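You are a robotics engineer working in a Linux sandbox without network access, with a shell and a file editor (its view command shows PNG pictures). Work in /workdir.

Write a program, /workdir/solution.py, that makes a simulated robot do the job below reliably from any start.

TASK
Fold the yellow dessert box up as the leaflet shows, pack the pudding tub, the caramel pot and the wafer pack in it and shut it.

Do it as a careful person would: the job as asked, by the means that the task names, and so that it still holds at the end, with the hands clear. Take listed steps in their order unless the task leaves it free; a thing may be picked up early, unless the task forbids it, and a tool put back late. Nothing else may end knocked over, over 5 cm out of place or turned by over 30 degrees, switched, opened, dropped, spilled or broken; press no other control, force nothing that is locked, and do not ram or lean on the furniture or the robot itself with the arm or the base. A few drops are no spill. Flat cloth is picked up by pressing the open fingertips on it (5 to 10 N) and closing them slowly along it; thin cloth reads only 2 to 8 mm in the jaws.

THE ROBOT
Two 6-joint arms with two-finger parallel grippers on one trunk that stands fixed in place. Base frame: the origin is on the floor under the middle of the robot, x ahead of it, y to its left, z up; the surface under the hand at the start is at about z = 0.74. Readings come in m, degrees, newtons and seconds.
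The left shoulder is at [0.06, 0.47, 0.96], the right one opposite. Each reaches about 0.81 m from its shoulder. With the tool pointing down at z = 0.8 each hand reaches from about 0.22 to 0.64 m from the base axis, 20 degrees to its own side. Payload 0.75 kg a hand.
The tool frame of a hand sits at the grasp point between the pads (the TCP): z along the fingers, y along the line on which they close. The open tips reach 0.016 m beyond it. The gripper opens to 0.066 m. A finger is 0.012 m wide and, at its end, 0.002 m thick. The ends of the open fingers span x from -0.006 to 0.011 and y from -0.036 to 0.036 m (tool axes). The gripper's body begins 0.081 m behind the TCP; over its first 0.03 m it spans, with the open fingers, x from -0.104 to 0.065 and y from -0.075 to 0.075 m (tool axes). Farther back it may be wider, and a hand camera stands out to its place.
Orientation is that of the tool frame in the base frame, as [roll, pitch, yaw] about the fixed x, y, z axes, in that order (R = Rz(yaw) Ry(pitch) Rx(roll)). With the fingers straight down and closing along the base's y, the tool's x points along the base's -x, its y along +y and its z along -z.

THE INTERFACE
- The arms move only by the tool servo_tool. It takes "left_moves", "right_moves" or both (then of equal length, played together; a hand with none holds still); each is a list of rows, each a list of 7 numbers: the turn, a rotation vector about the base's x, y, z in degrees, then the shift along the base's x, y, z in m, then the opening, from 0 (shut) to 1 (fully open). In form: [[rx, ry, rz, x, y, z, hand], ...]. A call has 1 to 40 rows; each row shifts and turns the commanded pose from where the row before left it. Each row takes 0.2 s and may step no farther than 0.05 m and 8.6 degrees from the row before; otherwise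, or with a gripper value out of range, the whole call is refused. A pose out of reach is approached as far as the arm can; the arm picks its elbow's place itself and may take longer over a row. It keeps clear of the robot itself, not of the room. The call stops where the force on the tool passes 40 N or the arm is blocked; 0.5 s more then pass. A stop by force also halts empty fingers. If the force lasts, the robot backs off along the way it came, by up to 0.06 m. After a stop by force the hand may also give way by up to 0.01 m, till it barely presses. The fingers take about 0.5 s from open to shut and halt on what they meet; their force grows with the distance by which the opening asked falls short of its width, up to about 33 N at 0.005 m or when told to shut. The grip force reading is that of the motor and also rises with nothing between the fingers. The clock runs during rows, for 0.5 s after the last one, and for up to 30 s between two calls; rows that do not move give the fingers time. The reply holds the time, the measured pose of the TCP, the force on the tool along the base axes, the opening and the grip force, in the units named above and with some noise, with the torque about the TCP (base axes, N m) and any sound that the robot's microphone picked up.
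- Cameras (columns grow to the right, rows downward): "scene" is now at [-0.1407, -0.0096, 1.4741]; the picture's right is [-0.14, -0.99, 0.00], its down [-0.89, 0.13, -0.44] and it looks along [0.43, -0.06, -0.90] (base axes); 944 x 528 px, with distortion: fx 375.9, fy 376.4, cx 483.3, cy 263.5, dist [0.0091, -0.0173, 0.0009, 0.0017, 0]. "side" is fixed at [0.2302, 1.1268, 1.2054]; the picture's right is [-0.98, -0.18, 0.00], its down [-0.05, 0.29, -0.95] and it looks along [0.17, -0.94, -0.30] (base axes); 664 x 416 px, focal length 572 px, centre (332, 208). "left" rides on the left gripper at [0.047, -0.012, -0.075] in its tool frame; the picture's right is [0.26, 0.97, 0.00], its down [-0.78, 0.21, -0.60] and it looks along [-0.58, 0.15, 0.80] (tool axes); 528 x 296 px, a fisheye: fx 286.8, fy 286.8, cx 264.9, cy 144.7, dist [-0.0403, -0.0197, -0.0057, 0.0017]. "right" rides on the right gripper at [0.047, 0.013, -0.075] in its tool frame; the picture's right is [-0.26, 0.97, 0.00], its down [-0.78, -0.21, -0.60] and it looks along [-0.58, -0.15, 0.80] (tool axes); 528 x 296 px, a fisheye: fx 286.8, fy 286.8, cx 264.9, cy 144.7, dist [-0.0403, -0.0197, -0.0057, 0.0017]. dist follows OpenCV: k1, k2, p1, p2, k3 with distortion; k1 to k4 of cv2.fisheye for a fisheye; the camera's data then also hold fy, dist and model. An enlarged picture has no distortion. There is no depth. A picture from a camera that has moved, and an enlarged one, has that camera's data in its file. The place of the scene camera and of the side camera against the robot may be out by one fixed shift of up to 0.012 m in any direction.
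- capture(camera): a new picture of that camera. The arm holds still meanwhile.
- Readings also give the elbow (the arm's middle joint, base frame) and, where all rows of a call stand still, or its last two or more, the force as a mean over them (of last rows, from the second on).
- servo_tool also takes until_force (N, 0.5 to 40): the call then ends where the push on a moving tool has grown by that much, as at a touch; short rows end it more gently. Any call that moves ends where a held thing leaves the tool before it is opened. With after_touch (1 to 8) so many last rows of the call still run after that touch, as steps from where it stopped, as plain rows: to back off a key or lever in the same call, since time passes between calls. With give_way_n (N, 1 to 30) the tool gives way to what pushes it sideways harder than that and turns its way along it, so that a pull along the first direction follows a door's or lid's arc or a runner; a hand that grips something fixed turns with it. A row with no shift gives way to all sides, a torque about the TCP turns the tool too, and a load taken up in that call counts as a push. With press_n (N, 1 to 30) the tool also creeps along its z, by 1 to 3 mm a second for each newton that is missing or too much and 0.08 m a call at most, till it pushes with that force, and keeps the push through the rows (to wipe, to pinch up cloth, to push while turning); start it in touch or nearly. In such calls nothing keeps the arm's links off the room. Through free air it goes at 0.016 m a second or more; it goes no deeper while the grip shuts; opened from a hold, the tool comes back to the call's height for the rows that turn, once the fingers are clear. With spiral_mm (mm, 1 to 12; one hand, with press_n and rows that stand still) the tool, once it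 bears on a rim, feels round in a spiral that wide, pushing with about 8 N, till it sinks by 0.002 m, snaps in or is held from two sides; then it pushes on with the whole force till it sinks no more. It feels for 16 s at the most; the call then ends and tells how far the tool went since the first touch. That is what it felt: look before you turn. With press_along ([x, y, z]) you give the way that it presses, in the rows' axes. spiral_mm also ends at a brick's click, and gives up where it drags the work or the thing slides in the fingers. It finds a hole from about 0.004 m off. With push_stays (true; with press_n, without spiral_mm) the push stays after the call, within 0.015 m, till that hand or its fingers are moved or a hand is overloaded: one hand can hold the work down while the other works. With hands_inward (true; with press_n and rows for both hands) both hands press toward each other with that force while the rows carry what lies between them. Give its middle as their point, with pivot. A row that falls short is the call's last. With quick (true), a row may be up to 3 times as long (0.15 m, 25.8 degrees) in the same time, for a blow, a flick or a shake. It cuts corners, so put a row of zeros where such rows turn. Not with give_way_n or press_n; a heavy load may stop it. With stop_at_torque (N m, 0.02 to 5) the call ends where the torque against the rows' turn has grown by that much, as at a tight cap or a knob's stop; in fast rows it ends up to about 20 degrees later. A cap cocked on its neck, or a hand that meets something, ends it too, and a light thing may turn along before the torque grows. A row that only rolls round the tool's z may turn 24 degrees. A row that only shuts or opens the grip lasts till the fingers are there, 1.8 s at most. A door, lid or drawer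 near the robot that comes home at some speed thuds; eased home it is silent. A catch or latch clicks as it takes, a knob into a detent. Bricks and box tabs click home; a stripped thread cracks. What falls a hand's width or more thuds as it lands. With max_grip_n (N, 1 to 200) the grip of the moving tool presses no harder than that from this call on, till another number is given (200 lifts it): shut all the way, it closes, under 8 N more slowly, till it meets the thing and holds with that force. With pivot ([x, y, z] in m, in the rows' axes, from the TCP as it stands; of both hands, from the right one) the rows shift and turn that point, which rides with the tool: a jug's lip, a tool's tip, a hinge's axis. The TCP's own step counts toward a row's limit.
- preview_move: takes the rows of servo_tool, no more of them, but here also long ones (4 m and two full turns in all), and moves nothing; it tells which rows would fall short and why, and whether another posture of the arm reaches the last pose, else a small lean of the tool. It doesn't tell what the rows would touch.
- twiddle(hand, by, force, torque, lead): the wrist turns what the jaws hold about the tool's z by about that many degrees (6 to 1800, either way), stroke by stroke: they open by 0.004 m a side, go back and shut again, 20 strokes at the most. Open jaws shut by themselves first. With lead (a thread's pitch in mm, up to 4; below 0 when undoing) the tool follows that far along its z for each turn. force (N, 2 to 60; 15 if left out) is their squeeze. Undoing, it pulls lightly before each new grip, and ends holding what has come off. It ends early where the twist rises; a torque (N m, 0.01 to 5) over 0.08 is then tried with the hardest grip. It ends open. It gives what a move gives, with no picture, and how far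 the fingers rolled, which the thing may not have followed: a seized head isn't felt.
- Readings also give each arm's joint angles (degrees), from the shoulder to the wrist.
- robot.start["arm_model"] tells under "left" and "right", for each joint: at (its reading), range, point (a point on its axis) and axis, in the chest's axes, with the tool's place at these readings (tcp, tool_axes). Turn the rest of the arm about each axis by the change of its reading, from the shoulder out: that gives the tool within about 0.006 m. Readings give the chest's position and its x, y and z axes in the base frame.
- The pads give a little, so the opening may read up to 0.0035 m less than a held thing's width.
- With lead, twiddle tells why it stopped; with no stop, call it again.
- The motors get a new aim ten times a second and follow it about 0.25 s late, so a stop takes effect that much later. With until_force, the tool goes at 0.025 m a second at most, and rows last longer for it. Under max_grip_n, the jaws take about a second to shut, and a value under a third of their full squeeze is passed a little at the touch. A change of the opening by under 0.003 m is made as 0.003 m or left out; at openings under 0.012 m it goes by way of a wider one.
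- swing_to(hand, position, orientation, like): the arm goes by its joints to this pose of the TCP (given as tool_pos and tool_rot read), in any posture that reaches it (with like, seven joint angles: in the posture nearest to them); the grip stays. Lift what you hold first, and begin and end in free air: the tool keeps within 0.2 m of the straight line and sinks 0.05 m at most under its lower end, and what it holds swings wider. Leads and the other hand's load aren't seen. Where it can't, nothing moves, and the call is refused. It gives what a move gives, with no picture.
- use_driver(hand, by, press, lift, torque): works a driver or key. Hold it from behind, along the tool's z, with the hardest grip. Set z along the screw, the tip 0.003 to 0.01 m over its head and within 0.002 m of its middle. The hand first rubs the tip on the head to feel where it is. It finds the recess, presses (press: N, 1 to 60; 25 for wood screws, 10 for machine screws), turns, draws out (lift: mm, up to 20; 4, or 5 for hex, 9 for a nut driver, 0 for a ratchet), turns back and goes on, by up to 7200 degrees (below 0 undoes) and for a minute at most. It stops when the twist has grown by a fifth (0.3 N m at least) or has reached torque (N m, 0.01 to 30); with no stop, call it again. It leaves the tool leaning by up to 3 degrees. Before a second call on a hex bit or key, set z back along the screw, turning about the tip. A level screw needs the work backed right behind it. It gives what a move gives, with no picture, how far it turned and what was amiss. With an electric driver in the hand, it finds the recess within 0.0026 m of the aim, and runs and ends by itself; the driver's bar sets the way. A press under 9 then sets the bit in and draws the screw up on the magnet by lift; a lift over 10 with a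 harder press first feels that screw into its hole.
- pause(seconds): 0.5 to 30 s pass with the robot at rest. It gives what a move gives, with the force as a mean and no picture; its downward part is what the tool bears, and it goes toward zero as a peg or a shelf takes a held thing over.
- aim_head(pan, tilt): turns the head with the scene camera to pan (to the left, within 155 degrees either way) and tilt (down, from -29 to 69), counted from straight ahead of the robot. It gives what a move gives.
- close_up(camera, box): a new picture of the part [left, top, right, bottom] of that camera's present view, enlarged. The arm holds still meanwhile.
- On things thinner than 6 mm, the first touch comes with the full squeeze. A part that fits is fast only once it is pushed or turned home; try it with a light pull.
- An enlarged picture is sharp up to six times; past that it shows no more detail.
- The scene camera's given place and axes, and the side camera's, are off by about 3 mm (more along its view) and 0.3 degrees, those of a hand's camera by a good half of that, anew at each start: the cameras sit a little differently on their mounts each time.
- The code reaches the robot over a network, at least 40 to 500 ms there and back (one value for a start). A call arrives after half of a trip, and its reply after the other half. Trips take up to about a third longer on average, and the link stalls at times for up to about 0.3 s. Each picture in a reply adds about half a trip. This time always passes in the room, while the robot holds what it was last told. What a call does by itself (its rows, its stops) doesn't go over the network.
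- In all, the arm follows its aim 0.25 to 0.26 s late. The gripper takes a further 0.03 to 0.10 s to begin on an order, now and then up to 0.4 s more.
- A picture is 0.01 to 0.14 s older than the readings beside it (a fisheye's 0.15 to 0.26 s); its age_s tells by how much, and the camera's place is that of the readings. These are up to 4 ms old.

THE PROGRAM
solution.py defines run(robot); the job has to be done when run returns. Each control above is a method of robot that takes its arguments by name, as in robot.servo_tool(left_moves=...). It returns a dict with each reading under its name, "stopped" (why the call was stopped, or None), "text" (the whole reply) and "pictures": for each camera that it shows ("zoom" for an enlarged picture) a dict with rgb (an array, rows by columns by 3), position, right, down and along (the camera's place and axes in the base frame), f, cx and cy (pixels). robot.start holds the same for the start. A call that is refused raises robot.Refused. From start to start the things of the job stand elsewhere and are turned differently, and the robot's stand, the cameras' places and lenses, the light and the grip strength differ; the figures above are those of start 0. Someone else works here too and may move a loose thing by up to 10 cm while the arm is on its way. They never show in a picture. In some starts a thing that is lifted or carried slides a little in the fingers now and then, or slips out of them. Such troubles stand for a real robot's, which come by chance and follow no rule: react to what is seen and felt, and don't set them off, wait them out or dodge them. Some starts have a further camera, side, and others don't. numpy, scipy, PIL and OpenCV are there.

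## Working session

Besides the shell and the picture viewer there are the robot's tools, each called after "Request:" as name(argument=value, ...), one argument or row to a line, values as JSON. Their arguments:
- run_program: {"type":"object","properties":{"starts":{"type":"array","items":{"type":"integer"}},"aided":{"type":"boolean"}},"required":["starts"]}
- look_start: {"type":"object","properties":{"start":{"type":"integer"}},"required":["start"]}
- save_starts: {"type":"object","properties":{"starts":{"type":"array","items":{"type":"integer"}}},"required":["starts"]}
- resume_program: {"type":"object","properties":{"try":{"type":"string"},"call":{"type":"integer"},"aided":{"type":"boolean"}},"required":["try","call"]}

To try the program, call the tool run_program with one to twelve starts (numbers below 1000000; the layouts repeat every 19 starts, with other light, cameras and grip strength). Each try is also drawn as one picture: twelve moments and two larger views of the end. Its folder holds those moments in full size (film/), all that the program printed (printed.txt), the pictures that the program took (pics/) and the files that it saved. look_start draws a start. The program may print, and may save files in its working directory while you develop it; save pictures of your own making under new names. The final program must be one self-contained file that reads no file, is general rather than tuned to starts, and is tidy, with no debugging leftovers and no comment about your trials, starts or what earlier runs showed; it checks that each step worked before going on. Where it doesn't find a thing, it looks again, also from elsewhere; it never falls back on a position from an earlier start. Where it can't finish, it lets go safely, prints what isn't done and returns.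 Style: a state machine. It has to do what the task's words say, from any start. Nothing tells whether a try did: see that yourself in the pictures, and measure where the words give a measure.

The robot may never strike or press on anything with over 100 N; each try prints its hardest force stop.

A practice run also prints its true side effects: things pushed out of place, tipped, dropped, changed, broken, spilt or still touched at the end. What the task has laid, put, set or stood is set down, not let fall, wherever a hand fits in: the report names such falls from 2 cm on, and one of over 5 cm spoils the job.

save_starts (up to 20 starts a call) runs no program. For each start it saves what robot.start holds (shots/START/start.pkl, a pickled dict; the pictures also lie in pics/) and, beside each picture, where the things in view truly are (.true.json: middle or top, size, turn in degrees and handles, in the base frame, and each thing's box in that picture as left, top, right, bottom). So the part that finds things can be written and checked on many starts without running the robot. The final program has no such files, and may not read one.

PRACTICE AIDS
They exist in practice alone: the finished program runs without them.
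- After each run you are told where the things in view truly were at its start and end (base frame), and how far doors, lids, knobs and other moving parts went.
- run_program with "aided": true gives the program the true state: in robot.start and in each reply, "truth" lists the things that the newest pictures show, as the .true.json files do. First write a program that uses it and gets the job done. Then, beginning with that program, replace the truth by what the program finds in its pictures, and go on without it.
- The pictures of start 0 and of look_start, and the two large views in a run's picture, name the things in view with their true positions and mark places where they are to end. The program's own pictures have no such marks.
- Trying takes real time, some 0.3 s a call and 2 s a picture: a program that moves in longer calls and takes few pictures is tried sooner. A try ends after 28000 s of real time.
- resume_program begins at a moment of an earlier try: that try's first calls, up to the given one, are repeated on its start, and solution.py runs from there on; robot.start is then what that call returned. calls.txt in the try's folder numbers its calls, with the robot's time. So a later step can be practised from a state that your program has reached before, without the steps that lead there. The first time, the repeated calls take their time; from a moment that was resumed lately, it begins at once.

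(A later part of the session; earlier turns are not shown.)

```bash
cd /workdir/dev; cat job.py
```

```text
class GiveUp(Exception):
    """A step has failed too often."""


SIDES = [('side', NEAR), ('side', FAR)]
FRONT_EARS = [('front ear', FAR), ('front ear', NEAR)]
BACK_EARS = [('back ear', FAR), ('back ear', NEAR)]
WINGS = [('wing', NEAR), ('wing', FAR)]


class Job(Eyes):
    """The state machine. A state judges by the last look whether its step is done, and then returns the next state.
    Otherwise it acts and returns nothing: the hands let go, the robot looks, and the same state judges again."""

    def __init__(self, robot):
        super().__init__(robot)
        self.state, self.interrupted = 'survey', None
        self.tries, self.reviewed, self.calibrations = collections.Counter(), False, 0

    def work(self):
        try:
            while self.state != 'done':
                self.step()
            print('The box is folded, packed and shut.')
        except GiveUp as reason:
            print(f'Not done: {self.state.replace("_", " ")} and all that follows ({reason}).')
            with contextlib.suppress(Setback):
                self.withdraw()

    def step(self):
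        try:
            if not self.reviewed:
                self.review()
            if self.state in self.NEED_ROOM and self.in_the_way():
                self.state, self.interrupted = 'clear_space', self.state
            self.reviewed = False
            following = getattr(self, self.state)()
            if following:
                self.state, self.reviewed = following, True
        except Setback as setback:
            print(f'{self.state}: {setback}')
            self.attempt('recover', 25)

    def attempt(self, what, limit=4):
        """Count a try at something, and tell how many went before it."""
        self.tries[what] += 1
        if self.tries[what] > limit:
            raise GiveUp(f'{limit} tries to {what} were not enough')
        return self.tries[what] - 1

    def withdraw(self):
        let_go(self, self.left, self.right)
        park(self, self.left, self.right)

    def review(self):
        self.withdraw()
        if self.board:
            self.look_at_box()
            if self.state in ('clear_space', 'pack', *self.NEED_ROOM):
                self.look_at_goods()

    def slack_creases(self, creases, least):
        return [crease for crease in creases if self.box.bends[crease] < least]

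    def middle(self, y):
        """The x of the board's middle line at a y."""
        return self.board.foot[0] - np.tan(np.radians(self.board.yaw)) * (y - self.board.foot[1])

    def is_at(self, goal, dx, dy, turned=5):
        return abs(self.box.x - goal.x) < dx and abs(self.box.y - goal.y) < dy and abs(self.box.yaw - goal.yaw) < turned

    def station(self, x, y):
        """The box at a working place, but farther off if the board is, and then farther left to stay in the left hand's reach."""
        farther = max(self.middle(y) - 0.465, 0)
        return Box(x + farther, y + 0.9 * farther, 0, self.box.bends)

    def room(self):
        """The y up to which the folding takes room."""
        return self.station(0.4, -0.022).y + 0.21

    def in_the_way(self):
        return [name for name, place in self.goods.items() if GOODS[name].surface(place)[:, 1].min() < self.room()]

    def set_aside(self, names):
        """Set one of these things aside, or else the thing that stands closest to them."""
        others = sorted(set(self.goods) - set(names), key=lambda other: np.linalg.norm(self.goods[other].foot - self.goods[names[0]].foot))
        if not any(Transfer(self, name).set_aside() for name in [*names, *others[:1]]):
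            raise Setback(f'there is no way to take the {names[0]}')

    # The states, in their order.

    NEED_ROOM = 'overhang', 'bring_front_near', 'fold_front_ears', 'raise_front_wall', 'bring_tray_near'

    def survey(self):
        if self.board:
            return 'clear_space'
        self.attempt('find the box')
        self.search_blank()
        self.calibrate()
        self.look_at_board()
        self.look_at_goods()

    def clear_space(self):
        if not self.in_the_way():
            return self.interrupted or 'overhang'
        self.attempt('clear space', 12)
        self.set_aside(sorted(self.in_the_way(), key=lambda name: -self.goods[name].foot[1]))

    def overhanging(self):
        """The side that can be reached from below when it sticks out over the board's edge."""
        return NEAR if self.middle(-0.075) > 0.418 else FAR

    def overhang(self):
        middle = self.middle(-0.075)
        x = np.clip(0.405, middle - 0.058, middle - 0.04) if self.overhanging() == NEAR else middle + 0.04
        goal = Box(x, -0.075 - 1.2 * max(x - 0.405, 0), self.board.yaw, self.box.bends)
        if self.is_at(goal, 0.007, 0.014, 3) and abs(self.on_board(self.box.at(0, 0))[0]) > 0.034:
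            return 'calibrate_again'
        self.attempt('slide the blank over the edge', 6)
        drag(self, self.right, goal, -10, 15)

    def calibrate_again(self):
        if self.loose:
            return 'prime_side'
        self.attempt('calibrate', 3)
        self.calibrate()
        self.look_at_board()
        self.loose = list(SIDES)

    def prime_side(self):
        s = -self.overhanging()
        if self.box.bends['side', s] > 5:
            return 'fold_sides'
        if abs(self.on_board(self.box.at(0, 0))[0]) < 0.031:
            return 'overhang'
        prime_side(self, s, 38 + 5 * self.attempt('bend a side up'))

    def fold_sides(self):
        sides = self.slack_creases(SIDES, 66)
        if not sides:
            return 'fold_back_ears'
        s = self.overhanging() if len(sides) > 1 else sides[0][1]
        more = 3 * self.attempt(f'fold side {s}')
        hold(self, self.left, -20, 40, 28)
        fold_side(self, s, (10 if s == NEAR else 15) + more)

    def fold_back_ears(self):
        self.loose = SIDES + BACK_EARS
        if not (ears := self.slack_creases(BACK_EARS, 64)):
            return 'bring_front_near'
        self.attempt('fold the back ears')
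        hold(self, self.left, -20, 40, 28)
        for ear in ears:
            fold_ear(self, self.right, ear, 15, 3)

    def bring_front_near(self):
        goal = self.station(0.4, -0.022)
        if self.is_at(goal, 0.008, 0.01):
            return 'fold_front_ears'
        self.attempt('slide the blank to the left', 6)
        drag(self, self.right, goal, -10, 15)

    def fold_front_ears(self):
        self.loose = SIDES + FRONT_EARS + BACK_EARS
        if not (ears := self.slack_creases(FRONT_EARS, 64)):
            return 'stand_far_side'
        squeeze = 2 + self.attempt('fold the front ears')
        hold(self, self.right, 0, -38, 26, towards=(0, -1))
        for ear in ears:
            fold_ear(self, self.left, ear, 22 if ear[1] == FAR else 15, squeeze)

    def stand_far_side(self):
        if self.box.bends['side', FAR] > 72 or self.tries['stand the far side up']:
            return 'raise_front_wall'
        self.attempt('stand the far side up')
        hold(self, self.right, 0, -38, 26, towards=(0, -1))
        grip_side(self, self.left, FAR, 25)

    def raise_front_wall(self):
        self.loose = SIDES + FRONT_EARS + BACK_EARS + ['front', 'rim', 'inner']
        if self.box.bends['front'] > 28:
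            return 'roll_front_wall'
        self.attempt('raise the front wall')
        raise_front(self)

    def roll_front_wall(self):
        if self.box.bends['front'] > 78 and self.box.bends['rim'] + self.box.bends['inner'] > 160:
            return 'seat_tabs'
        self.attempt('roll the inner wall')
        self.heard = ''
        roll_front(self)

    def seat_tabs(self):
        self.box.bends.update({'front': 90, 'rim': 85, 'inner': 95, **dict.fromkeys(SIDES + FRONT_EARS, 90)})
        self.loose = BACK_EARS + ['back', 'lid']
        if self.heard.count('click') > 1 or self.tries['seat the tabs'] > 1:
            return 'bring_back_near'
        press_rim(self, 20, 15 + 6 * self.attempt('seat the tabs'))

    def bring_back_near(self):
        goal = Box(max(0.405, self.middle(-0.07) - 0.08), -0.07, 0, self.box.bends)
        if self.is_at(goal, 0.012, 0.015):
            return 'fold_wings' if self.box.bends['back'] > 18 else 'square_back_ears'
        self.attempt('slide the tray to the right', 8)
        drag(self, self.left, goal, -12, 26)

    def square_back_ears(self):
        """An ear that stands out over the back wall would jam it."""
        ears = self.slack_creases(BACK_EARS, 87)
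        if not ears or self.tries['square the back ears'] > self.tries['raise the back wall']:
            return 'raise_back_wall'
        self.attempt('square the back ears', 5)
        press_rim(self, 35, 15)
        for ear in ears:
            fold_ear(self, self.right, ear, 15, 4)

    def raise_back_wall(self):
        if self.box.bends['back'] > 18:
            return 'bring_back_near'
        if self.slack_creases(BACK_EARS, 87) and self.tries['square the back ears'] <= self.tries['raise the back wall']:
            return 'square_back_ears'
        self.attempt('raise the back wall')
        raise_back(self)

    def fold_wings(self):
        self.loose = ['back', 'lid', 'flap', *WINGS]
        if not (wings := self.slack_creases(WINGS, 80)):
            return 'fold_flap'
        s = wings[0][1]
        self.attempt(f'fold wing {s}', 6)
        hold(self, self.left, 0, -12, 22, towards=(0, 1), force=22, gap=0.06)
        (turn_wing if self.box.bends['wing', s] < 40 else pinch_wing)(self, s)

    def fold_flap(self):
        if self.box.bends['flap'] > 46:
            return 'bring_tray_near'
        fold_flap(self, 112 + 5 * self.attempt('fold the flap'))

    def bring_tray_near(self):
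        goal = self.station(0.39, -0.005)
        if self.is_at(goal, 0.01, 0.01, 6):
            return 'pack'
        self.attempt('slide the tray to the left', 6)
        drag(self, self.left, goal, -20, 22)

    def is_packed(self, name):
        place = self.goods[name]
        extent = np.abs(self.box.measure(GOODS[name].surface(place))[:, :2]).max(0)
        return not place.lying and (extent < (84, 52)).all() and np.linalg.norm(self.box.measure(place.foot)[:2] - SLOTS[name]) < 12

    def pack(self):
        for name in GOODS:
            if name not in self.goods:
                raise Setback(f'the {name} is nowhere to be seen')
            if not self.is_packed(name):
                self.attempt(f'pack the {name}', 6)
                if not Transfer(self, name).pack():
                    self.set_aside([name])
                return None
        return 'shut_lid'

    def shut_lid(self):
        self.loose = ['back', 'lid', 'flap']
        if self.box.bends['back'] > 80 and self.box.bends['lid'] > 82:
            return 'done'
        self.attempt('shut the lid')
        press_rim(self, 35, 10)
        raise_lid(self)
        self.move(self.left, dict(force=0 * Z, rows=2), dict(p=self.left.p + 0.04 * Y + 0.025 * Z))
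        park(self, self.left)
        self.look_at_box()
        tuck_flap(self)
        hold(self, self.left, 0, 48, 25, towards=(0, 1), force=15, gap=0.05, height=51)
        let_go(self, self.right)
        park(self, self.right)


def run(robot):
    Job(robot).work()
```

```bash
cd /workdir/dev; cat core.py model.py
```

```text
import collections
import contextlib
import copy
import itertools
import re

import cv2
import numpy as np
from scipy.optimize import least_squares
from scipy.spatial import cKDTree
from scipy.spatial.transform import Rotation as Rot

X, Y, Z = np.eye(3)


class Setback(Exception):
    """A step has not gone as planned."""


def unit(v):
    v = np.asarray(v, float)
    return v / np.linalg.norm(v)


def exp_rot(v):
    return cv2.Rodrigues(np.asarray(v, float))[0]


def log_rot(R):
    return Rot.from_matrix(R).as_rotvec()


def turn(axis, degrees):
    return exp_rot(np.radians(degrees) * unit(axis))


def frame(z, y):
    """Tool axes with the fingers along z that close as nearly along y as can be."""
    z = unit(z)
    y = unit(np.asarray(y, float) - z * np.dot(y, z))
    return np.c_[np.cross(y, z), y, z]


def cross(a, b):
    return a[..., [1, 2, 0]] * b[..., [2, 0, 1]] - a[..., [2, 0, 1]] * b[..., [1, 2, 0]]


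JOINTS = [0, 1, 3, 4, 5, 6]
STIFFNESS = np.array([43, 265, 227, 10, 37, 10.4])
FRICTION = np.radians([0.18, 0.65, 0.39, 0.14, 0.1, 0.25])
SAG = np.radians([0, -0.17, -0.16, -0.9, -0.5, 0])
LAG = np.array([0.05, 0, 0, 0.58, 0.08, 0.03])
FULL_GAP = 0.066
CAMERA_MOUNT = np.array([0.047, 0.0124, -0.0755])


class Chain:
    """Kinematics of one arm."""

    def __init__(self, start, hand):
        model, chest = start['arm_model'][hand], np.array(start['chest position'])
        self.home = np.radians(np.array(model['at'])[JOINTS])
        self.limits = np.radians(np.array(model['range'])[JOINTS])
        self.points = np.array(model['point'])[JOINTS] + chest
        self.axes = np.array([unit(model['axis'][i]) for i in JOINTS])
        self.skews = np.array([np.cross(np.eye(3), a) for a in self.axes])
        self.squares = self.skews @ self.skews
        self.tcp = np.array(model['tcp']) + chest
        self.tool = Rot.from_matrix(np.array(model['tool_axes']).T).as_matrix()

    def mounted(self, shift, tilt):
        """The same arm with its foot a little shifted and tilted."""
        other, R, foot = copy.copy(self), exp_rot([*tilt, 0]), self.points[0]
        other.points, other.tcp = ((p - foot) @ R.T + foot + shift for p in (self.points, self.tcp))
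        other.axes, other.tool = self.axes @ R.T, R @ self.tool
        other.skews, other.squares = R @ self.skews @ R.T, R @ self.squares @ R.T
        return other

    def links(self, q):
        d = (q - self.home)[:, None, None]
        turns = np.eye(3) + np.sin(d) * self.skews + (1 - np.cos(d)) * self.squares
        R, t, points, axes = np.eye(3), np.zeros(3), np.empty((6, 3)), np.empty((6, 3))
        for i in range(6):
            points[i], axes[i] = R @ self.points[i] + t, R @ self.axes[i]
            R = R @ turns[i]
            t = points[i] - R @ self.points[i]
        return R @ self.tcp + t, R @ self.tool, points, axes

    def pose(self, q):
        return self.links(q)[:2]

    def solve(self, p, R, q, rounds=40):
        """Joint angles for a pose, from the guess q on, and the miss that is left."""
        for _ in range(rounds):
            p1, R1, points, axes = self.links(q)
            e = np.concatenate([p - p1, 0.2 * cv2.Rodrigues(R @ R1.T)[0].ravel()])
            if e @ e < 1e-10:
                break
            J = np.vstack([cross(axes, p1 - points).T, 0.2 * axes.T])
            d = np.linalg.solve(J.T @ J + (1e-6 + 0.02 * (e @ e)) * np.eye(6), J.T @ e)
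            q = np.clip(q + d * min(1, 0.3 / (np.abs(d).max() + 1e-12)), *self.limits.T)
        return q, np.sqrt(e @ e)

    def posture(self, p, R):
        """The joint angles for a pose, with the elbow up and the wrist bent down, and the miss."""
        x, y, _ = p - 0.216 * R[:, 2] - self.points[0]
        q = np.r_[np.arctan2(y, x) * self.axes[0, 2], 0.3, 1.3, 0, 1.3, 0]
        _, unrolled, _, axes = self.links(q)
        between = unrolled.T @ R
        q[5] = np.arctan2(between[1, 0] - between[0, 1], between[0, 0] + between[1, 1]) * (axes[5] @ unrolled[:, 2])
        found = self.solve(p, R, q, 100)
        if found[1] > 1e-4:
            found = min(found, self.solve(p, R, found[0] * [1, 1, 1, 1, 1, -1], 100), key=lambda f: f[1])
        return found

    def slack(self, p, R):
        """How much farther than a pose the arm could reach."""
        return 0.6 - np.linalg.norm(p - 0.216 * R[:, 2] - self.points[1])

    def within_reach(self, p, R, spare):
        """The nearest place to p that leaves the arm some slack."""
        return p - max(spare - self.slack(p, R), 0) * unit(p - 0.216 * R[:, 2] - self.points[1])

    def give(self, q, force):
        """How far the motors' aim has to lead to bear the arm's weight and push with a force."""
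        p, R, points, axes = self.links(q)
        centres = np.vstack([(points[1:5] + points[2:6]) / 2, p - 0.12 * R[:, 2]])
        weights = 9.81 * np.array([0.8, 0.32, 0.41, 0.12, 0.6])
        moments = np.array([weights[max(i - 1, 0):] @ (centres[max(i - 1, 0):] - points[i]) for i in range(6)])
        gravity = (cross(moments, -Z) * axes).sum(1)
        return SAG * gravity + (cross(p + 0.016 * R[:, 2] - points, force) * axes).sum(1) / STIFFNESS


def read_pose(reading, hand):
    return np.array(reading[hand + '_tool_pos']), Rot.from_euler('xyz', reading[hand + '_tool_rot'], degrees=True).as_matrix()


class Arm:
    """What one arm has been told, in true poses, and the rows that tell it more."""

    def __init__(self, start, hand):
        self.name = hand
        self.chain = self.nominal = Chain(start, hand)
        self.side = np.sign(self.chain.points[0, 1])
        self.mount = CAMERA_MOUNT * [1, -self.side, 1], read_pose(start, hand)[1].T @ View(start['pictures'][hand]).R
        self.offset, self.errors = np.zeros(6), np.zeros(17)
        self.gap, self.adrift, self.parked, self.load = FULL_GAP, False, False, None
        self.restart(self.chain.home)
        self.told = self.aim()[:2]

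    def correct(self, errors):
        """Take on the errors of the six joints, of the foot's place and tilt, and of the camera's place and turn."""
        self.q, self.offset, self.errors = self.q + errors[:6] - self.offset, errors[:6], errors
        self.chain = self.nominal.mounted(errors[6:9], errors[9:11])
        self.p, self.R = self.chain.pose(self.q)

    def camera(self, read_joints, errors):
        p, R = self.nominal.mounted(errors[6:9], errors[9:11]).pose(read_joints + errors[:6])
        return p + R @ (self.mount[0] + errors[11:14]), R @ exp_rot(errors[14:]) @ self.mount[1]

    def restart(self, q):
        self.q, self.lead, self.trim, self.force = q, np.zeros(6), np.zeros(6), np.zeros(3)
        self.p, self.R = self.chain.pose(q)

    def aim(self, haste=0):
        q = self.q - self.offset + self.chain.give(self.q, self.force) + self.lead + self.trim + haste
        return *self.nominal.pose(q), self.gap

    def row(self, aim, limit):
        """The step from the last aim to the next, if need be in several equal parts."""
        p, R, gap = aim
        step = np.r_[np.degrees(log_rot(R @ self.told[1].T)), p - self.told[0]]
        self.told = p, R
        return step, int(max(np.linalg.norm(step[:3]) / 8.4, np.linalg.norm(step[3:]) / 0.048) / limit) + 1, gap / FULL_GAP

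    def aims(self, way, step=0.03, turn_step=7, roll_step=2):
        states, q = [], self.q
        for point in way:
            p0, R0, f0, g0 = states[-1][1:] if states else (self.p, self.R, self.force, self.gap)
            p1, R1 = np.asarray(point.get('p', p0), float), point.get('R', R0)
            p1, f1, g1 = self.chain.within_reach(p1, R1, 0.009), np.asarray(point.get('force', f0), float), point.get('gap', g0)
            v = log_rot(R1 @ R0.T)
            n = point.get('rows') or int(max(np.linalg.norm(p1 - p0) / point.get('step', step),
                                             np.degrees(np.linalg.norm(v)) / turn_step,
                                             np.linalg.norm(f1 - f0) / 5) - 1e-6) + 1
            n = max(n, round(np.degrees(abs(self.chain.solve(p1, R1, q)[0][3] - q[3])) / roll_step))
            for t in np.arange(1, n + 1) / n:
                p, R = p0 + (p1 - p0) * t, exp_rot(v * t) @ R0
                q, miss = self.chain.solve(p, R, q)
                states.append((q, p, R, f0 + (f1 - f0) * t, g0 + (g1 - g0) * t))
        out, self.path = [], states
        for state, following in zip(states + states[-1:], states[1:] + states[-1:] * 2):
            haste = LAG * (following[0] - self.q) / 0.4
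            self.lead = np.clip(self.lead + 4 * (state[0] - self.q), -FRICTION, FRICTION)
            self.q, self.p, self.R, self.force, self.gap = state
            out.append(self.aim(haste))
        return out


class Rig:
    """Both arms and the cameras."""

    def __init__(self, robot):
        self.robot, self.reading = robot, robot.start
        self.heard = ''
        self.left, self.right = Arm(robot.start, 'left'), Arm(robot.start, 'right')

    def call(self, tool, **arguments):
        try:
            reply = getattr(self.robot, tool)(**arguments)
        except self.robot.Refused as refusal:
            raise Setback(f'{tool} was refused: {refusal}') from None
        if 'left_tool_pos' in reply:
            self.reading = reply
        self.heard += ' '.join(re.findall(r'heard: (.*)', reply['text']))
        return reply

    def joints(self, arm):
        q = np.radians(np.array(self.reading[arm.name + '_joint angles'])[JOINTS])
        return q + arm.offset

    def pose(self, arm):
        return arm.chain.pose(self.joints(arm))

    def gap(self, arm):
        return self.reading[arm.name + '_opening']

    def regain(self, arm):
        """A call that is cut short leaves an arm's aim unknown: tell the arm anew to stay where it is."""
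        q = self.joints(arm) - arm.offset + arm.chain.give(self.joints(arm), 0 * Z)
        arm.told = p, R = arm.nominal.pose(q)
        with contextlib.suppress(Setback):
            self.call('swing_to', hand=arm.name, position=p.tolist(), like=np.insert(np.degrees(q), 2, 0).tolist(),
                      orientation=Rot.from_matrix(R).as_euler('xyz', degrees=True).tolist())
            arm.adrift = False

    def travel(self, arm, first, height=0.1):
        """Waypoints that lead up, across by the joints and down to just over a waypoint."""
        ends = [dict(p=arm.chain.within_reach(p + max(BOARD_TOP + height - p[2], 0) * (Z - R[:, 2]) / (1 - R[2, 2]), R, 0.015), R=R)
                for p, R in ((arm.p, arm.R), (first['p'], first['R']))]
        q0, q1 = arm.chain.solve(ends[0]['p'], arm.R, arm.q)[0], arm.chain.posture(**ends[1])[0]
        n = int(max(np.degrees(np.abs(q1 - q0)) / [6, 6, 8, 8, 10, 10])) + 1
        across = [dict(zip('pR', arm.chain.pose(q0 + (q1 - q0) * t)), rows=1) for t in np.arange(1, n + 1) / n]
        across[-1]['gap'] = first.get('gap', arm.gap)
        return [dict(ends[0], force=np.zeros(3)), *across, first]

    def go(self, arm, first, height=0.1, wait=0):
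        arm.trim = np.zeros(6)
        self.move(arm, *self.travel(arm, first, height), quick=True, wait=wait)

    def play(self, aims, wait=0, **options):
        """Send each arm through its aims, and go on where card has only slid out of the fingers."""
        count, done = max(map(len, aims.values())) + wait, 0
        for arm in aims:
            arm.parked = False
        while done < count:
            rows, index = {arm: [] for arm in aims}, []
            while len(index) < 36 and done < count:
                steps = {arm: arm.row(a[min(done, len(a) - 1)], 3 if options.get('quick') else 1) for arm, a in aims.items()}
                n = max(parts for _, parts, _ in steps.values())
                for arm, (step, _, opening) in steps.items():
                    rows[arm] += [[*(step / n).tolist(), float(opening)]] * n
                index, done = index + [done] * n, done + 1
            reply = self.call('servo_tool', **{arm.name + '_moves': r for arm, r in rows.items()}, **options)
            if reply['stopped'] or 'out of reach' in reply['text']:
                why = reply['stopped'] or 'a pose was out of reach'
                aims = {arm: aims.get(arm, [arm.aim()]) for arm in (self.left, self.right)}
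                for arm in aims:
                    arm.adrift = True
                    self.regain(arm)
                if 'left the tool' not in why or any(arm.load for arm in aims):
                    for arm in aims:
                        arm.restart(self.joints(arm))
                    raise Setback(why.split('(the readings')[0])
                row = re.search(r'row (\d+)', why)
                done = index[min(int(row[1]), len(index)) - 1 if row else -1]

    def together(self, ways, wait=0, **options):
        self.play({arm: arm.aims(way, roll_step=9 if options.get('quick') else 2) for arm, way in ways.items()}, wait, **options)

    def move(self, arm, *way, step=0.03, turn_step=7, wait=0, **options):
        self.play({arm: arm.aims(way, step, turn_step, 9 if options.get('quick') else 2)}, wait, **options)

    def settle(self, *arms, within=0.001, tries=3):
        for _ in range(tries):
            rows = {}
            for arm in arms:
                if np.linalg.norm(self.pose(arm)[0] - arm.p) > within:
                    e = arm.q - self.joints(arm)
                    arm.trim = arm.trim + 0.8 * e
                    arm.lead = arm.lead + 0.6 * (np.clip(arm.lead + 6 * e, -FRICTION, FRICTION) - arm.lead)
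                    rows[arm] = [arm.aim()]
            if not rows:
                break
            self.play(rows, wait=1)


def tip(side=0, gap=FULL_GAP):
    """The inner edge of a fingertip in the tool frame; side is +1 or -1, or 0 for the point between them."""
    return np.array([0.0025, side * gap / 2, 0.016])


def at(point, R, local=tip(), **more):
    """The waypoint that puts a point of the tool at a place."""
    return dict(p=np.asarray(point, float) - R @ local, R=R, **more)


def leaning(closing, towards=Z, degrees=0):
    """Fingers down, closing along a level direction, with the wrist leaning over toward another."""
    R = frame(-Z, closing)
    return turn(np.cross(Z, towards), degrees) @ R if degrees else R


TABLE_TOP, BOARD_TOP = 0.74, 0.756
NEAR, FAR = -1, 1


def level_grid(x, y, z):
    return np.stack(np.broadcast_arrays(x[:, None], y[None], z), -1)


def mirrored(half):
    return half + [(-u, v) for u, v in reversed(half)]


def blank():
    """The panels of the flat blank in mm: parent, a point of the crease, the way out from it, outline."""
    panels = {
        'base': (None, None, None, mirrored([(91.5, -66.6), (91.5, 66.6)])),
        'front': ('base', (0, 66.6), (0, 1), mirrored([(94, 66.6), (94, 114.7)])),
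        'rim': ('front', (0, 114.7), (0, 1), mirrored([(89, 114.7), (89, 121.4)])),
        'inner': ('rim', (0, 121.4), (0, 1), mirrored([(89, 121.4), (86, 168), (70, 168), (67, 171), (35, 171), (32, 168)])),
        'back': ('base', (0, -66.6), (0, -1), mirrored([(94, -114.7), (94, -66.6)])),
        'lid': ('back', (0, -114.7), (0, -1), mirrored([(87.3, -238), (87.3, -114.7)])),
        'flap': ('lid', (0, -238), (0, -1), mirrored([(70, -277.4), (82, -238)]))}
    for s in NEAR, FAR:
        for name, parent, crease, out, outline in (
                ('side', 'base', (91.5, 0), (1, 0), [(91.5, -63.3), (139.7, -63.3), (139.7, 63.3), (91.5, 63.3)]),
                ('front ear', ('side', s), (116, 63.3), (0, 1),
                 [(95.3, 63.3), (137.7, 63.3), (137.7, 104), (128, 123.5), (95.3, 123.5)]),
                ('back ear', ('side', s), (116, -63.3), (0, -1),
                 [(95.3, -118), (128, -118), (137.7, -98.5), (137.7, -63.3), (95.3, -63.3)]),
                ('wing', 'lid', (87.1, -176), (1, 0),
                 [(87.1, -231.8), (126.6, -215.5), (126.6, -163.5), (119.2, -149), (111.2, -137), (100.2, -126.2),
                  (93.5, -122.3), (87.1, -121.5)])):
            panels[name, s] = (parent, (s * crease[0], crease[1]), (s * out[0], out[1]), [(s * u, v) for u, v in outline[::s]])
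    return panels


PANELS = blank()
NAMES = list(PANELS)
OUTLINES = [np.array([(u, v, 0) for u, v in PANELS[name][3]]) / 1000 for name in NAMES]
HINGES = {name: (np.array([*crease, 0]) / 1000, np.radians(np.cross([*out, 0], Z)))
          for name, (parent, crease, out, _) in PANELS.items() if parent}


def panel_chart():
    """For each square mm round the blank the number of the panel that lies there, or -1."""
    chart = np.full((640, 320), -1, np.int32)
    for k, name in enumerate(NAMES):
        cv2.fillPoly(chart, [np.int32((np.array(PANELS[name][3]) + (160, 320)) * 16)], k, shift=4)
    return chart


CHART = panel_chart()


def panel_at(uv):
    return CHART[np.clip(uv[..., 1] * 1000 + 320.5, 0, 639).astype(int), np.clip(uv[..., 0] * 1000 + 160.5, 0, 319).astype(int)]


def edge_points(step=5):
    """Points along the cut edges: the panel's number, the place on the blank, the way out, and whether no card lies beyond."""
    found = []
    for k, name in enumerate(NAMES):
        corners = np.array(PANELS[name][3], float)
        for a, b in zip(corners, np.roll(corners, -1, 0)):
            length = np.linalg.norm(b - a)
            out = np.cross([*(b - a) / length, 0], Z)
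            out *= np.sign(out[:2] @ (a - corners.mean(0)))
            n = int(length / step) * (length > 8)
            found += [(k, np.r_[a + (b - a) * (2 + (length - 4) * (i + 0.5) / n) / length, 0] / 1000, out) for i in range(n)]
    panel, place, out = map(np.array, zip(*found))
    beyond = panel_at(place + 0.002 * out)
    parent = np.array([NAMES.index(PANELS[name][0] or name) for name in NAMES])
    cut = (beyond < 0) | ((parent[beyond] != panel) & (parent[panel] != beyond))
    return panel[cut], place[cut], out[cut], ((beyond < 0) & (panel_at(place + 0.006 * out) < 0))[cut]


EDGE_PANEL, EDGE_PLACE, EDGE_OUT, EDGE_OPEN = edge_points()


class Box:
    """Where the blank lies and how far its creases are bent, in degrees."""

    def __init__(self, x, y, yaw, bends=None):
        self.x, self.y, self.yaw = x, y, yaw
        self.bends = {**dict.fromkeys(HINGES, 0), **(bends or {})}

    def bent(self, bends):
        return Box(self.x, self.y, self.yaw, {**self.bends, **bends})

    def places(self, panels=NAMES):
        """The turns and shifts that take panels from the flat blank to where they are."""
        found = {'base': (turn(Z, self.yaw), np.array([self.x, self.y, BOARD_TOP + 0.0015]))}

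        def place(panel):
            if panel not in found:
                (R, t), (crease, axis) = place(PANELS[panel][0]), HINGES[panel]
                turned = R @ exp_rot(axis * self.bends[panel])
                found[panel] = turned, t + (R - turned) @ crease
            return found[panel]

        return [place(panel) for panel in panels]

    def place(self, panel):
        return self.places([panel])[0]

    def corners(self):
        return np.vstack([outline @ R.T + t for outline, (R, t) in zip(OUTLINES, self.places())])

    def surface(self):
        grid = level_grid(np.arange(-0.138, 0.14, 0.006), np.arange(-0.276, 0.17, 0.006), 0)
        return np.vstack([grid[panel_at(grid) == k] @ R.T + t for k, (R, t) in enumerate(self.places())])

    def measure(self, point):
        """A place in mm along the box and over the board."""
        return 1000 * (point - self.at(0, 0)) @ turn(Z, self.yaw)

    def on(self, panel, u, v, w=0):
        """The place of a point of a panel, given in mm; w counts from the middle of the card to its inner face."""
        R, t = self.place(panel)
        return t + R @ np.array([u, v, w]) / 1000

    def at(self, u, v, height=0):
        return self.on('base', u, v, height - 1.5)

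    def along(self, u, v, w=0, panel='base'):
        return self.place(panel)[0] @ np.array([u, v, w], float)

    def outline(self):
        """Points on the outline of the upper face of the flat blank, and the way out from each."""
        R, t = self.place('base')
        return (EDGE_PLACE[EDGE_OPEN] + 0.0015 * Z) @ R.T + t, EDGE_OUT[EDGE_OPEN] @ R.T
```

```bash
cd /workdir/dev; cat act.py
```

```text
def park(rig, *arms):
    """Take hands that touch nothing out of the way and out of the picture."""
    height = rig.box.corners()[:, 2].max() - BOARD_TOP + 0.05 if rig.box else 0.15
    ways = {}
    for arm in arms:
        if not arm.parked:
            arm.trim = np.zeros(6)
            rest = dict(p=np.array([0.32, 0.45 * arm.side, 0.95]), R=leaning(-arm.side * X))
            ways[arm] = rig.travel(arm, rest, max(height, 0.1))
    if ways:
        rig.together(ways, quick=True, max_grip_n=200)
    for arm in ways:
        if arm.adrift:
            rig.regain(arm)
        arm.parked = True


def let_go(rig, *arms):
    """Ease off, open what is shut, and draw back along the fingers."""
    ways = {arm: [dict(force=0 * Z, rows=2), dict(gap=max(arm.gap, 0.03), rows=1 if arm.gap > 0.03 else 4), dict(p=arm.p - 0.045 * arm.R[:, 2])]
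            for arm in arms if not arm.parked}
    if ways:
        rig.together(ways)


def reaching(arm, place, leant):
    """Tool axes with as little more lean as it takes to reach a place."""
    for more in range(0, 16, 2):
        if arm.chain.slack(**at(place, leant(more))) > 0.02:
            break
    return leant(more)


def hold(rig, arm, u, v, lean, towards=None, closing=None, force=20, gap=0.0, height=3):
    """Press on the box from above with both fingertips."""
    box = rig.box
    place = box.at(u, v, height)
    towards = box.along(*towards) if towards else unit((arm.chain.points[0] - place) * [1, 1, 0])
    R = reaching(arm, place, lambda more: leaning(box.along(*(closing or (-arm.side, 0))), towards, lean + more))
    rig.go(arm, at(place + 0.015 * Z, R, gap=gap))
    rig.settle(arm, within=0.003)
    rig.move(arm, at(place, R, step=0.008), dict(force=-force * Z))


def drag(rig, arm, goal, v, lean):
    """Slide the box over the board under two fingertips."""
    hold(rig, arm, 0, v, lean, towards=(0, arm.side), force=6, gap=0.06)
    T = turn(Z, goal.yaw - rig.box.yaw)
    p = goal.at(0, 0) + T @ (arm.p - rig.box.at(0, 0))
    rig.move(arm, dict(force=2 * unit(p - arm.p) - 6 * Z), dict(p=p, R=T @ arm.R, step=0.011), wait=2)
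    rig.box = goal


class Hook:
    """The outer finger of an open hand, as a hook under a cut edge that turns about a crease."""

    def __init__(self, rig, arm, crease, edge, tilt=12, lean=10):
        self.rig, self.arm, self.edge = rig, arm, edge
        point, axis = rig.box.on('base', *PANELS[crease][1]), unit(rig.box.along(*HINGES[crease][1]))
        self.pivot = point + axis * ((edge - point) @ axis)
        spoke = edge - self.pivot
        self.out, self.length = unit(spoke * [1, 1, 0]), np.linalg.norm(spoke)
        self.start = np.degrees(np.arcsin(spoke[2] / self.length))
        across = axis * np.sign(axis @ (arm.chain.points[0] - edge))
        tilt = min(tilt, np.interp(edge[0], [0.245, 0.275, 0.3], [2, 15, 35]))
        R = reaching(arm, edge - 0.025 * self.out,
                     lambda more: turn(np.cross(Z, self.out), tilt - more / 3) @ leaning(np.cross(Z, across), across, lean + more))
        roll = max(abs(arm.chain.posture(self.pivot + self.length * unit(self.out + k * Z), R)[0][5]) for k in (0, 1, 2, 9))
        self.R = R @ turn(Z, 180) if roll > np.radians(170) else R
        self.corner = tip(np.sign(self.R[:, 1] @ self.out)) - 0.004 * np.sign(self.R[2, 0]) * min(lean / 10, 1) * X
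        self.depth, self.push, self.arc = 0, 0, []

    def at(self, point, share=1, **more):
        """The waypoint with a point on the pad, a share of the hook's depth up from the tip."""
        return at(point, self.R, self.corner - share * self.depth * Z, **more)

    def catch(self, push, lowest, depth=0.012):
        """Come down outside the edge, no lower than lowest over the board, and bear on it."""
        self.depth, self.push = min(depth, self.edge[2] - BOARD_TOP - lowest), push
        self.rig.go(self.arm, self.at(self.edge + 0.012 * (self.out - self.R[:, 2]), 0, gap=FULL_GAP))
        self.rig.settle(self.arm, within=0.0015)
        self.rig.move(self.arm, self.at(self.edge + 0.01 * self.out, step=0.008, force=-2 * Z),
                      self.at(self.edge, force=-Z - push * self.out, rows=3), dict(rows=1))

    def swing(self, top, pace, moment=0.1, press=0):
        """Take the edge up to an angle; toward the upright the finger goes over to the outer face."""
        for angle in np.linspace(self.start, top, int((top - self.start) / pace) + 2)[1:]:
            c, s, over = np.cos(np.radians(angle)), np.sin(np.radians(angle)), np.interp(angle, [60, 90], [0, 1])
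            radial, normal, r = c * self.out + s * Z, c * Z - s * self.out, self.length - 0.012 * over
            force = moment / r * min((angle - self.start) / 15, 1) * normal - np.interp(angle, [30, 60], [self.push, 0]) * radial
            self.arc.append(self.at(self.pivot + r * radial - 0.0015 * over * normal, 1 - over, force=force, rows=1))
        self.rig.move(self.arm, *self.arc, *[dict(force=press * normal)] * (press > 0), wait=2)
        if press:
            self.rig.move(self.arm, dict(force=normal), *self.arc[-2:-7:-1])

    def leave(self, rise):
        p = self.arm.p
        self.rig.move(self.arm, dict(p=p + 0.012 * self.out + rise * Z, force=0 * Z, rows=3), dict(p=p + 0.03 * self.out + 0.045 * Z))


def prime_side(rig, s, top):
    """Pin one side down and lift the whole blank by the opposite, overhanging one: the pinned side keeps a slant."""
    if s == FAR:
        hold(rig, rig.right, 118, -133, 0, closing=(0, 1), gap=0.064)
        hook = Hook(rig, rig.left, ('side', s), rig.box.on(('side', -s), -139.7, 30), lean=12)
    else:
        hold(rig, rig.left, -118, 45, 10, towards=(0, 1), closing=(0, 1), gap=0.064)
        hook = Hook(rig, rig.right, ('side', s), rig.box.on(('side', -s), 139.7, -45), lean=25)
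    hook.catch(1.7, -0.012)
    hook.swing(top, 4, moment=0.25)
    rig.move(hook.arm, *hook.arc[-2::-1], hook.at(hook.edge, force=0 * Z))
    hook.leave(0)
    rig.box.bends['side', s] = 9


def fold_side(rig, s, press):
    """Fold a side far over, so that it springs back to about upright."""
    edge = rig.box.on(('side', s), s * 139.7, -38)
    hook = Hook(rig, rig.right, ('side', s), edge, lean=10 if s == NEAR else 20)
    hook.catch(1.7, 0 if rig.floor(edge, 0.002) == BOARD_TOP else -0.008)
    hook.swing(150, 8, press=press)
    hook.leave(0.03)
    rig.box.bends['side', s] = 80


def fold_ear(rig, arm, ear, lean, squeeze):
    """Sweep an ear round with the outer finger, held low, and squeeze it toward its side."""
    box, s, out = rig.box, ear[1], PANELS[ear][2][1]
    R = leaning(box.along(-out, 0), box.along(0, out), lean)
    outer = np.sign(R[:, 1] @ box.along(s, 0))

    def finger(u, v, gap, fu=0, fv=0, height=10, **more):
        return at(box.at(s * u, out * v, height), R, tip(outer, gap / 1000), gap=gap / 1000, force=box.along(s * fu, out * fv), **more)

    v = 104 if out > 0 else 101
    way = [(138, v, 66), (94, v, 50, -1), (76, v - 3, 44, -1.2)] if box.bends[ear] < 55 else [(62, 104, 44)]
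    rig.go(arm, finger(*way[0], height=60))
    rig.settle(arm, within=0.003)
    rig.move(arm, *[finger(*point) for point in way], finger(62, 90, 44, -0.8, -0.8), finger(54, 70, 44, 0, -1), step=0.01)
    way = (55, 48, 36, 0.5, -1), (60, 40, 27, 0.8, -0.8), (66, 34, 18, 1, -0.7), (73, 31, 10, 1.5, -0.5)
    rig.move(arm, *[finger(*point) for point in way[:squeeze]], step=0.008, wait=2)
    rig.move(arm, finger(54, 40, 10, height=25, rows=3), finger(52, 50, 10, height=80, rows=3))
    box.bends[ear] = 68 + 5 * squeeze


def grip_side(rig, arm, s, lean=23):
    """Take a side by its faces, which stands it upright."""
    box, v = rig.box, 22 * arm.side
    R = leaning(box.along(-arm.side, 0), box.along(0, arm.side), lean)
    rig.go(arm, at(box.at(s * 97, v + 3 * arm.side, 65), R, gap=0.05))
    rig.move(arm, at(box.at(s * 95, v, 20), R, step=0.015), at(box.at(s * 91.5, v, 20), R, gap=0, rows=4), wait=2)
    box.bends['side', s] = 90


def raise_front(rig):
    """Tilt the blank by its near side, hook the front edge, and swing the front wall up."""
    box, holder = rig.box, rig.right
    grip_side(rig, holder, NEAR)
    held = holder.p
    rig.move(holder, dict(p=held + box.along(0.003, 0, 0.04), step=0.008, force=box.along(0, 0.7)))
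    hook = Hook(rig, rig.left, 'front', box.on('inner', 0, 168) + 0.0192 * Z, tilt=20, lean=0)
    hook.catch(1.9, 0.002)
    rig.move(holder, dict(p=held, step=0.008, force=box.along(0, 1.5)), dict(force=box.along(0, 1, -15)))
    hook.swing(100, 6)
    hook.leave(0.03)
    box.bends['front'] = 50


def roll_front(rig):
    """Stand the front wall up, roll the inner wall over the ears and pinch it against them."""
    box, arm = rig.box, rig.left
    grip_side(rig, rig.right, NEAR)
    rig.move(rig.right, dict(force=box.along(0, 1, -15)))

    def finger(v, height, gap, fv=0, fz=0, lean=0, up=0, side=-1, **more):
        R = leaning(box.along(0, 1), box.along(0, 1), lean)
        local = tip(side, gap / 1000) - np.array([0, 0.4 * up + 2 * (up > 0), up]) / 1000
        return at(box.at(28, v, height), R, local, gap=gap / 1000, force=box.along(0, fv, fz), **more)

    angles = np.radians([20, 35, 50, 65, 80, 95])
    over = [finger(62 - 40 * s + 3 * c, 50 + 40 * c + 3 * s, gap, -2.3 * c * c, -2.8 * s, 14, rows=2)
            for c, s, gap in zip(np.cos(angles), np.sin(angles), (66, 66, 66, 62, 56, 51))]
    if box.bends['rim'] + box.bends['inner'] < 65:
        _, v, height = box.measure(box.on('inner', 0, 168))
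        rig.go(arm, finger(v + 15, height, 0, lean=28, up=12), height=0.13)
        way = []
        for angle in np.linspace(np.degrees(np.arctan2(height, v - 66.6)), 90, 9):
            c, s, push = np.cos(np.radians(angle)), np.sin(np.radians(angle)), np.interp(angle, [30, 70], [1.5, 0])
            way.append(finger(66.6 + 101 * c + 1.5 * s, 101 * s, np.interp(angle, [45, 90], [0, 60]), -push * c - 0.5 * s, 0.5 * c - push * s,
                              np.interp(angle, [50, 90], [28, 12]), 12, rows=1 if way else 3))
        rig.move(arm, *way)
        rig.move(arm, *over[:3])
        rig.move(arm, *over[3:])
    else:
        rig.go(arm, finger(122, 60, 66, lean=42, side=1), height=0.13)
        rig.move(arm, finger(112, 24, 66, lean=42, side=1), finger(92, 24, 66, -1, lean=42, side=1), step=0.012)
        rig.move(arm, finger(80, 32, 62, -2, lean=36, side=1), finger(68, 35, 56, -2, lean=26, side=1), over[-1], step=0.006)
    rig.move(arm, finger(25, 36, 46, 0, -2.5, 13, rows=2), finger(31, 24, 39, 0, -2, 10, rows=2), finger(39, 19, 29, 0, -1, 6, rows=2),
             finger(39, 3.5, 30, 0, -8, rows=5), wait=2)
    rig.move(arm, finger(39, 5, 30, rows=2), finger(54, 5, 14, rows=4), finger(57, 12, 12, rows=3))
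    rig.move(arm, dict(finger(58.5, 12, 9, rows=1), gap=0), wait=4, max_grip_n=6)
    box.bends.update({'front': 90, 'rim': 80, 'inner': 100, **{(part, s): 90 for part in ('side', 'front ear') for s in (NEAR, FAR)}})
    if 0.006 < rig.gap(arm) < 0.013:
        seat_pinched_wall(rig)
    rig.move(arm, finger(48, 14, 30, rows=3), finger(48, 24, 30))


def seat_pinched_wall(rig):
    """While the left hand pinches the front wall, press its rim down with the right hand till the tabs click."""
    box, arm = rig.box, rig.right
    let_go(rig, arm)
    R = leaning(box.along(1, 0.6), box.along(-0.85, -1), 28)
    rig.move(arm, at(box.at(-104, 10, 80), R, gap=0), at(box.at(-88, 62, 70), R), at(box.at(-72, 62, 64), R), step=0.015)
    rig.settle(arm, within=0.0015)
    rig.move(arm, at(box.at(-72, 62, 52), R, step=0.008))
    for force in 14, 20, 26:
        if rig.heard.count('click') < 2:
            rig.move(arm, dict(force=-force * Z), wait=2)
    rig.move(arm, dict(force=-6 * Z))


def press_rim(rig, lean, force):
    """Press on the top of the front wall with both fingertips of the left hand."""
    box, arm = rig.box, rig.left
    R = leaning(box.along(-1, 0), box.along(0, 1), lean)
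    corner = tip() - 0.004 * np.sign(R[2, 0]) * X
    rig.go(arm, at(box.at(0, 62, 70), R, corner, gap=0.06))
    rig.settle(arm, within=0.0015)
    rig.move(arm, at(box.at(0, 62, 51), R, corner, step=0.008), dict(force=-force * Z), wait=2)


def raise_back(rig):
    """Tip the tray by its front wall, hook the end of the flap, and swing the back wall up."""
    box, holder = rig.box, rig.left
    R = leaning(box.along(0, 1), box.along(-1, 0), 20)
    grip = at(box.at(-15, 63.3, 22), R)
    rig.go(holder, at(box.at(-28, 63.3, 65), R, gap=0.04))
    rig.move(holder, dict(grip, step=0.015), dict(gap=0, rows=3), wait=2)
    edge, T = box.at(0, 68, 0), turn(box.along(-1, 0), 10)
    rig.move(holder, dict(p=edge + T @ (grip['p'] - edge), R=T @ R, rows=4))
    hook = Hook(rig, rig.right, 'back', box.on('flap', 15, -272) + 0.041 * Z, tilt=35, lean=0)
    hook.catch(0.8, 0.002, depth=0.024)
    rig.move(holder, dict(grip, rows=4), dict(force=-12 * Z))
    hook.swing(96, 4)
    rig.move(hook.arm, *[dict(point, force=point['force'] / 2) for point in hook.arc[:int(0.46 * len(hook.arc)):-1]])
    hook.leave(0.03)
    box.bends.update(back=33, lid=5)


def wing_jaws(box, s, roll, out, v, gap, flip=1, slant=0, **more):
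    """The waypoint with the fingers along a wing's crease, rolled round it and so far out from it."""
    c, n = np.cos(np.radians(roll)), np.sin(np.radians(roll))
    R = frame(box.along(s * c * slant, 1, n * slant, 'lid'), flip * box.along(-s * n, 0, c, 'lid'))
    return at(box.on('lid', s * (87.1 + out * c), v, out * n), R, gap=gap / 1000, **more)


def turn_wing(rig, s):
    """Turn a wing up by its faces; the lid is bent forward meanwhile, so that it stays steep."""
    box, arm, start = rig.box, rig.right, rig.box.bends['wing', s]
    rig.go(arm, wing_jaws(box, s, start, 24, -250, 60), height=0.2)
    rig.move(arm, dict(rows=2), wing_jaws(box, s, start, 23, -200, 60, step=0.015), dict(gap=0, rows=3), wait=2)
    shapes = [box.bent({'lid': lid}) for lid in np.linspace(box.bends['lid'], 44, 18)]
    rig.move(arm, *[wing_jaws(shape, s, roll, 23, -200, 0, rows=1) for shape, roll in zip(shapes, np.linspace(start, 112, 18))], wait=2)
    rig.move(arm, wing_jaws(shapes[-1], s, 95, 28, -200, 50, rows=4), wing_jaws(shapes[-1], s, 95, 40, -290, 50))
    box.bends.update({('wing', s): 55, 'lid': 20})


def pinch_wing(rig, s):
    """Take wing and lid from outside, and pinch the fold flat."""
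    box, arm = rig.box, rig.right

    def jaws(roll, *place, **more):
        return wing_jaws(box, s, roll, *place, -s, 0.34 * (180 - roll) / 60, **more)

    rig.go(arm, jaws(120, -18, -305, 66), height=0.2)
    rig.move(arm, dict(rows=2), jaws(120, -18, -260, 66), dict(rows=2), jaws(120, -14, -190, 66), step=0.012, wait=1)
    way = [jaws(180 - half, 33 * np.cos(np.radians(half)) - 12 + half / 9, -190, 66 * np.sin(np.radians(half)), rows=2)
           for half in np.linspace(60, 0, 11)]
    rig.move(arm, *way[:5], wait=1)
    rig.move(arm, *way[5:], wait=3)
    rig.move(arm, jaws(160, 18, -190, 28, rows=3), jaws(135, 5, -190, 66, rows=4), jaws(135, -5, -300, 66), step=0.02)
    box.bends['wing', s] = 92


def fold_flap(rig, top):
    """Take the flap by its faces and bend it beyond square. The tray is free to slide and to rock meanwhile."""
    box, arm, start = rig.box, rig.right, rig.box.bends['flap']
    heel, rock = box.at(0, -66.6), max(box.bends['back'] + box.bends['lid'] - 40, 0)

    def jaws(flap, v, gap, **more):
        shape, T = box.bent({'flap': flap}), turn(box.along(1, 0), np.interp(flap, [60, top], [0, rock]))
        R = T @ frame(shape.along(0, 1, 0, 'flap'), shape.along(0, 0, 1, 'flap'))
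        return at(heel + T @ (shape.on('flap', 0, v) - heel), R, gap=gap / 1000, **more)

    rig.go(arm, jaws(start, -300, 60), height=0.2)
    rig.move(arm, jaws(start, -250, 60, step=0.015), dict(gap=0, rows=3), wait=2)
    rig.move(arm, *[jaws(flap, -250, 0, rows=1) for flap in np.linspace(start, top, 28)[1:]], wait=2)
    rig.move(arm, *[jaws(flap, -250, 0, rows=1) for flap in np.linspace(top, 62, 13)[1:]], wait=2)
    rig.move(arm, dict(gap=0.05, rows=4), jaws(62, -300, 50), step=0.015)
    box.bends['flap'] = 60


def straddle(box, lid, fv=0, fz=0, **more):
    """The waypoint with one fingertip behind the back wall and the other on the lid."""
    shape = box.bent({'back': 90, 'lid': lid})
    heel, crease, up = box.at(0, -68.3, 28), shape.on('lid', 0, -114.7, -1.5), shape.along(0, -1, 0, 'lid')
    k = (crease - heel) @ up
    toe = crease + up * (np.sqrt(k * k + FULL_GAP ** 2 - (crease - heel) @ (crease - heel)) - k)
    return at(heel, frame(np.cross(toe - heel, box.along(1, 0)), toe - heel), tip(-1), gap=FULL_GAP, force=box.along(0, fv, fz), **more)


def raise_lid(rig):
    """Push the lid up and half over, and end astride of its crease."""
    box, arm = rig.box, rig.right

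    def finger(back, lid, v, w, lean, push=0, shift=(0, 0, 0), **more):
        shape = box.bent({'back': back, 'lid': lid})
        R = leaning(box.along(0, 1), box.along(0, -1), lean)
        return at(shape.on('lid', 0, v, w) + box.along(*shift) / 1000, R, tip(1), gap=FULL_GAP, force=push * shape.along(0, 0, 1, 'lid'), **more)

    back, lid = box.bends['back'], box.bends['lid']
    rig.go(arm, finger(back, lid, -238, 0, 35, shift=(0, -55, 70)), height=0.18)
    way = [finger(back, lid, -238, 0, 35, shift=(0, -35, 10)), finger(back, lid, -238, 0, 35, shift=(0, -16, -12))]
    for t in np.linspace(0, 1, 9):
        shape = back + t * (90 - back), lid + t * (28 - lid)
        way.append(finger(*shape, -224 + 30 * t * t, -3 - 8 * max(np.cos(np.radians(sum(shape))), 0), 35, t))
    rig.move(arm, *way, step=0.012)
    rig.move(arm, finger(90, 28, -165, -3, 34, 1), finger(90, 28, -146, -3, 36, 1), step=0.008, wait=2)
    behind = straddle(box, 36, 1, -0.6)
    rig.move(arm, dict(behind, p=behind['p'] + box.along(0, -0.008, -0.004)), straddle(box, 48, 1.3, -1.4), step=0.005, wait=2)
    box.bends.update(back=90, lid=47)


def tuck_flap(rig):
    """Bend the flap under with both left fingertips, lower it behind the front wall and press the lid on."""
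    box, arm, holder = rig.box, rig.left, rig.right
    lid, flap = box.bends['lid'], box.bends['flap']

    def fingers(lid, flap, w=-1.5, push=0, **more):
        shape = box.bent({'lid': lid, 'flap': flap})
        place = shape.on('flap', 0, -264, w)
        force = push * unit(shape.on('lid', 0, -114.7) - place) - 0.15 * push * Z
        return at(place, leaning(box.along(-1, 0), box.along(0, 1), 32), tip() - 0.005 * X, gap=0.05, force=force, **more)

    rig.go(arm, fingers(lid, flap, -25))
    rig.settle(arm, holder, within=0.0015)
    rig.move(arm, fingers(lid, flap, step=0.008), wait=1)
    for lid, flap, push in (52, flap + 8, 1.5), (56, flap + 22, 2.5), (59, 98, 3), (63, 113, 3.3), (70, 113, 3.3), (75.5, 111, 3.2):
        rig.together({arm: [fingers(lid, flap, push=push, rows=4)], holder: [straddle(box, lid - 3, 0.95 * push, rows=4)]}, wait=1)
        rig.settle(arm, holder, within=0.002, tries=2)
    rig.move(holder, straddle(box, 76, 4, -4, rows=3))
    arm.trim, holder.trim = np.zeros(6), np.zeros(6)
    rig.together({arm: [dict(p=arm.p + box.along(0, 0.025, 0.004), force=0 * Z, rows=5)], holder: [straddle(box, 78, 0.5, -5, rows=5)]}, wait=1)
    rig.move(holder, straddle(box, 88, 0, -7, rows=5), wait=2)
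    rig.move(arm, dict(p=arm.p + 0.03 * Z))
    box.bends.update(lid=90, flap=90)
```

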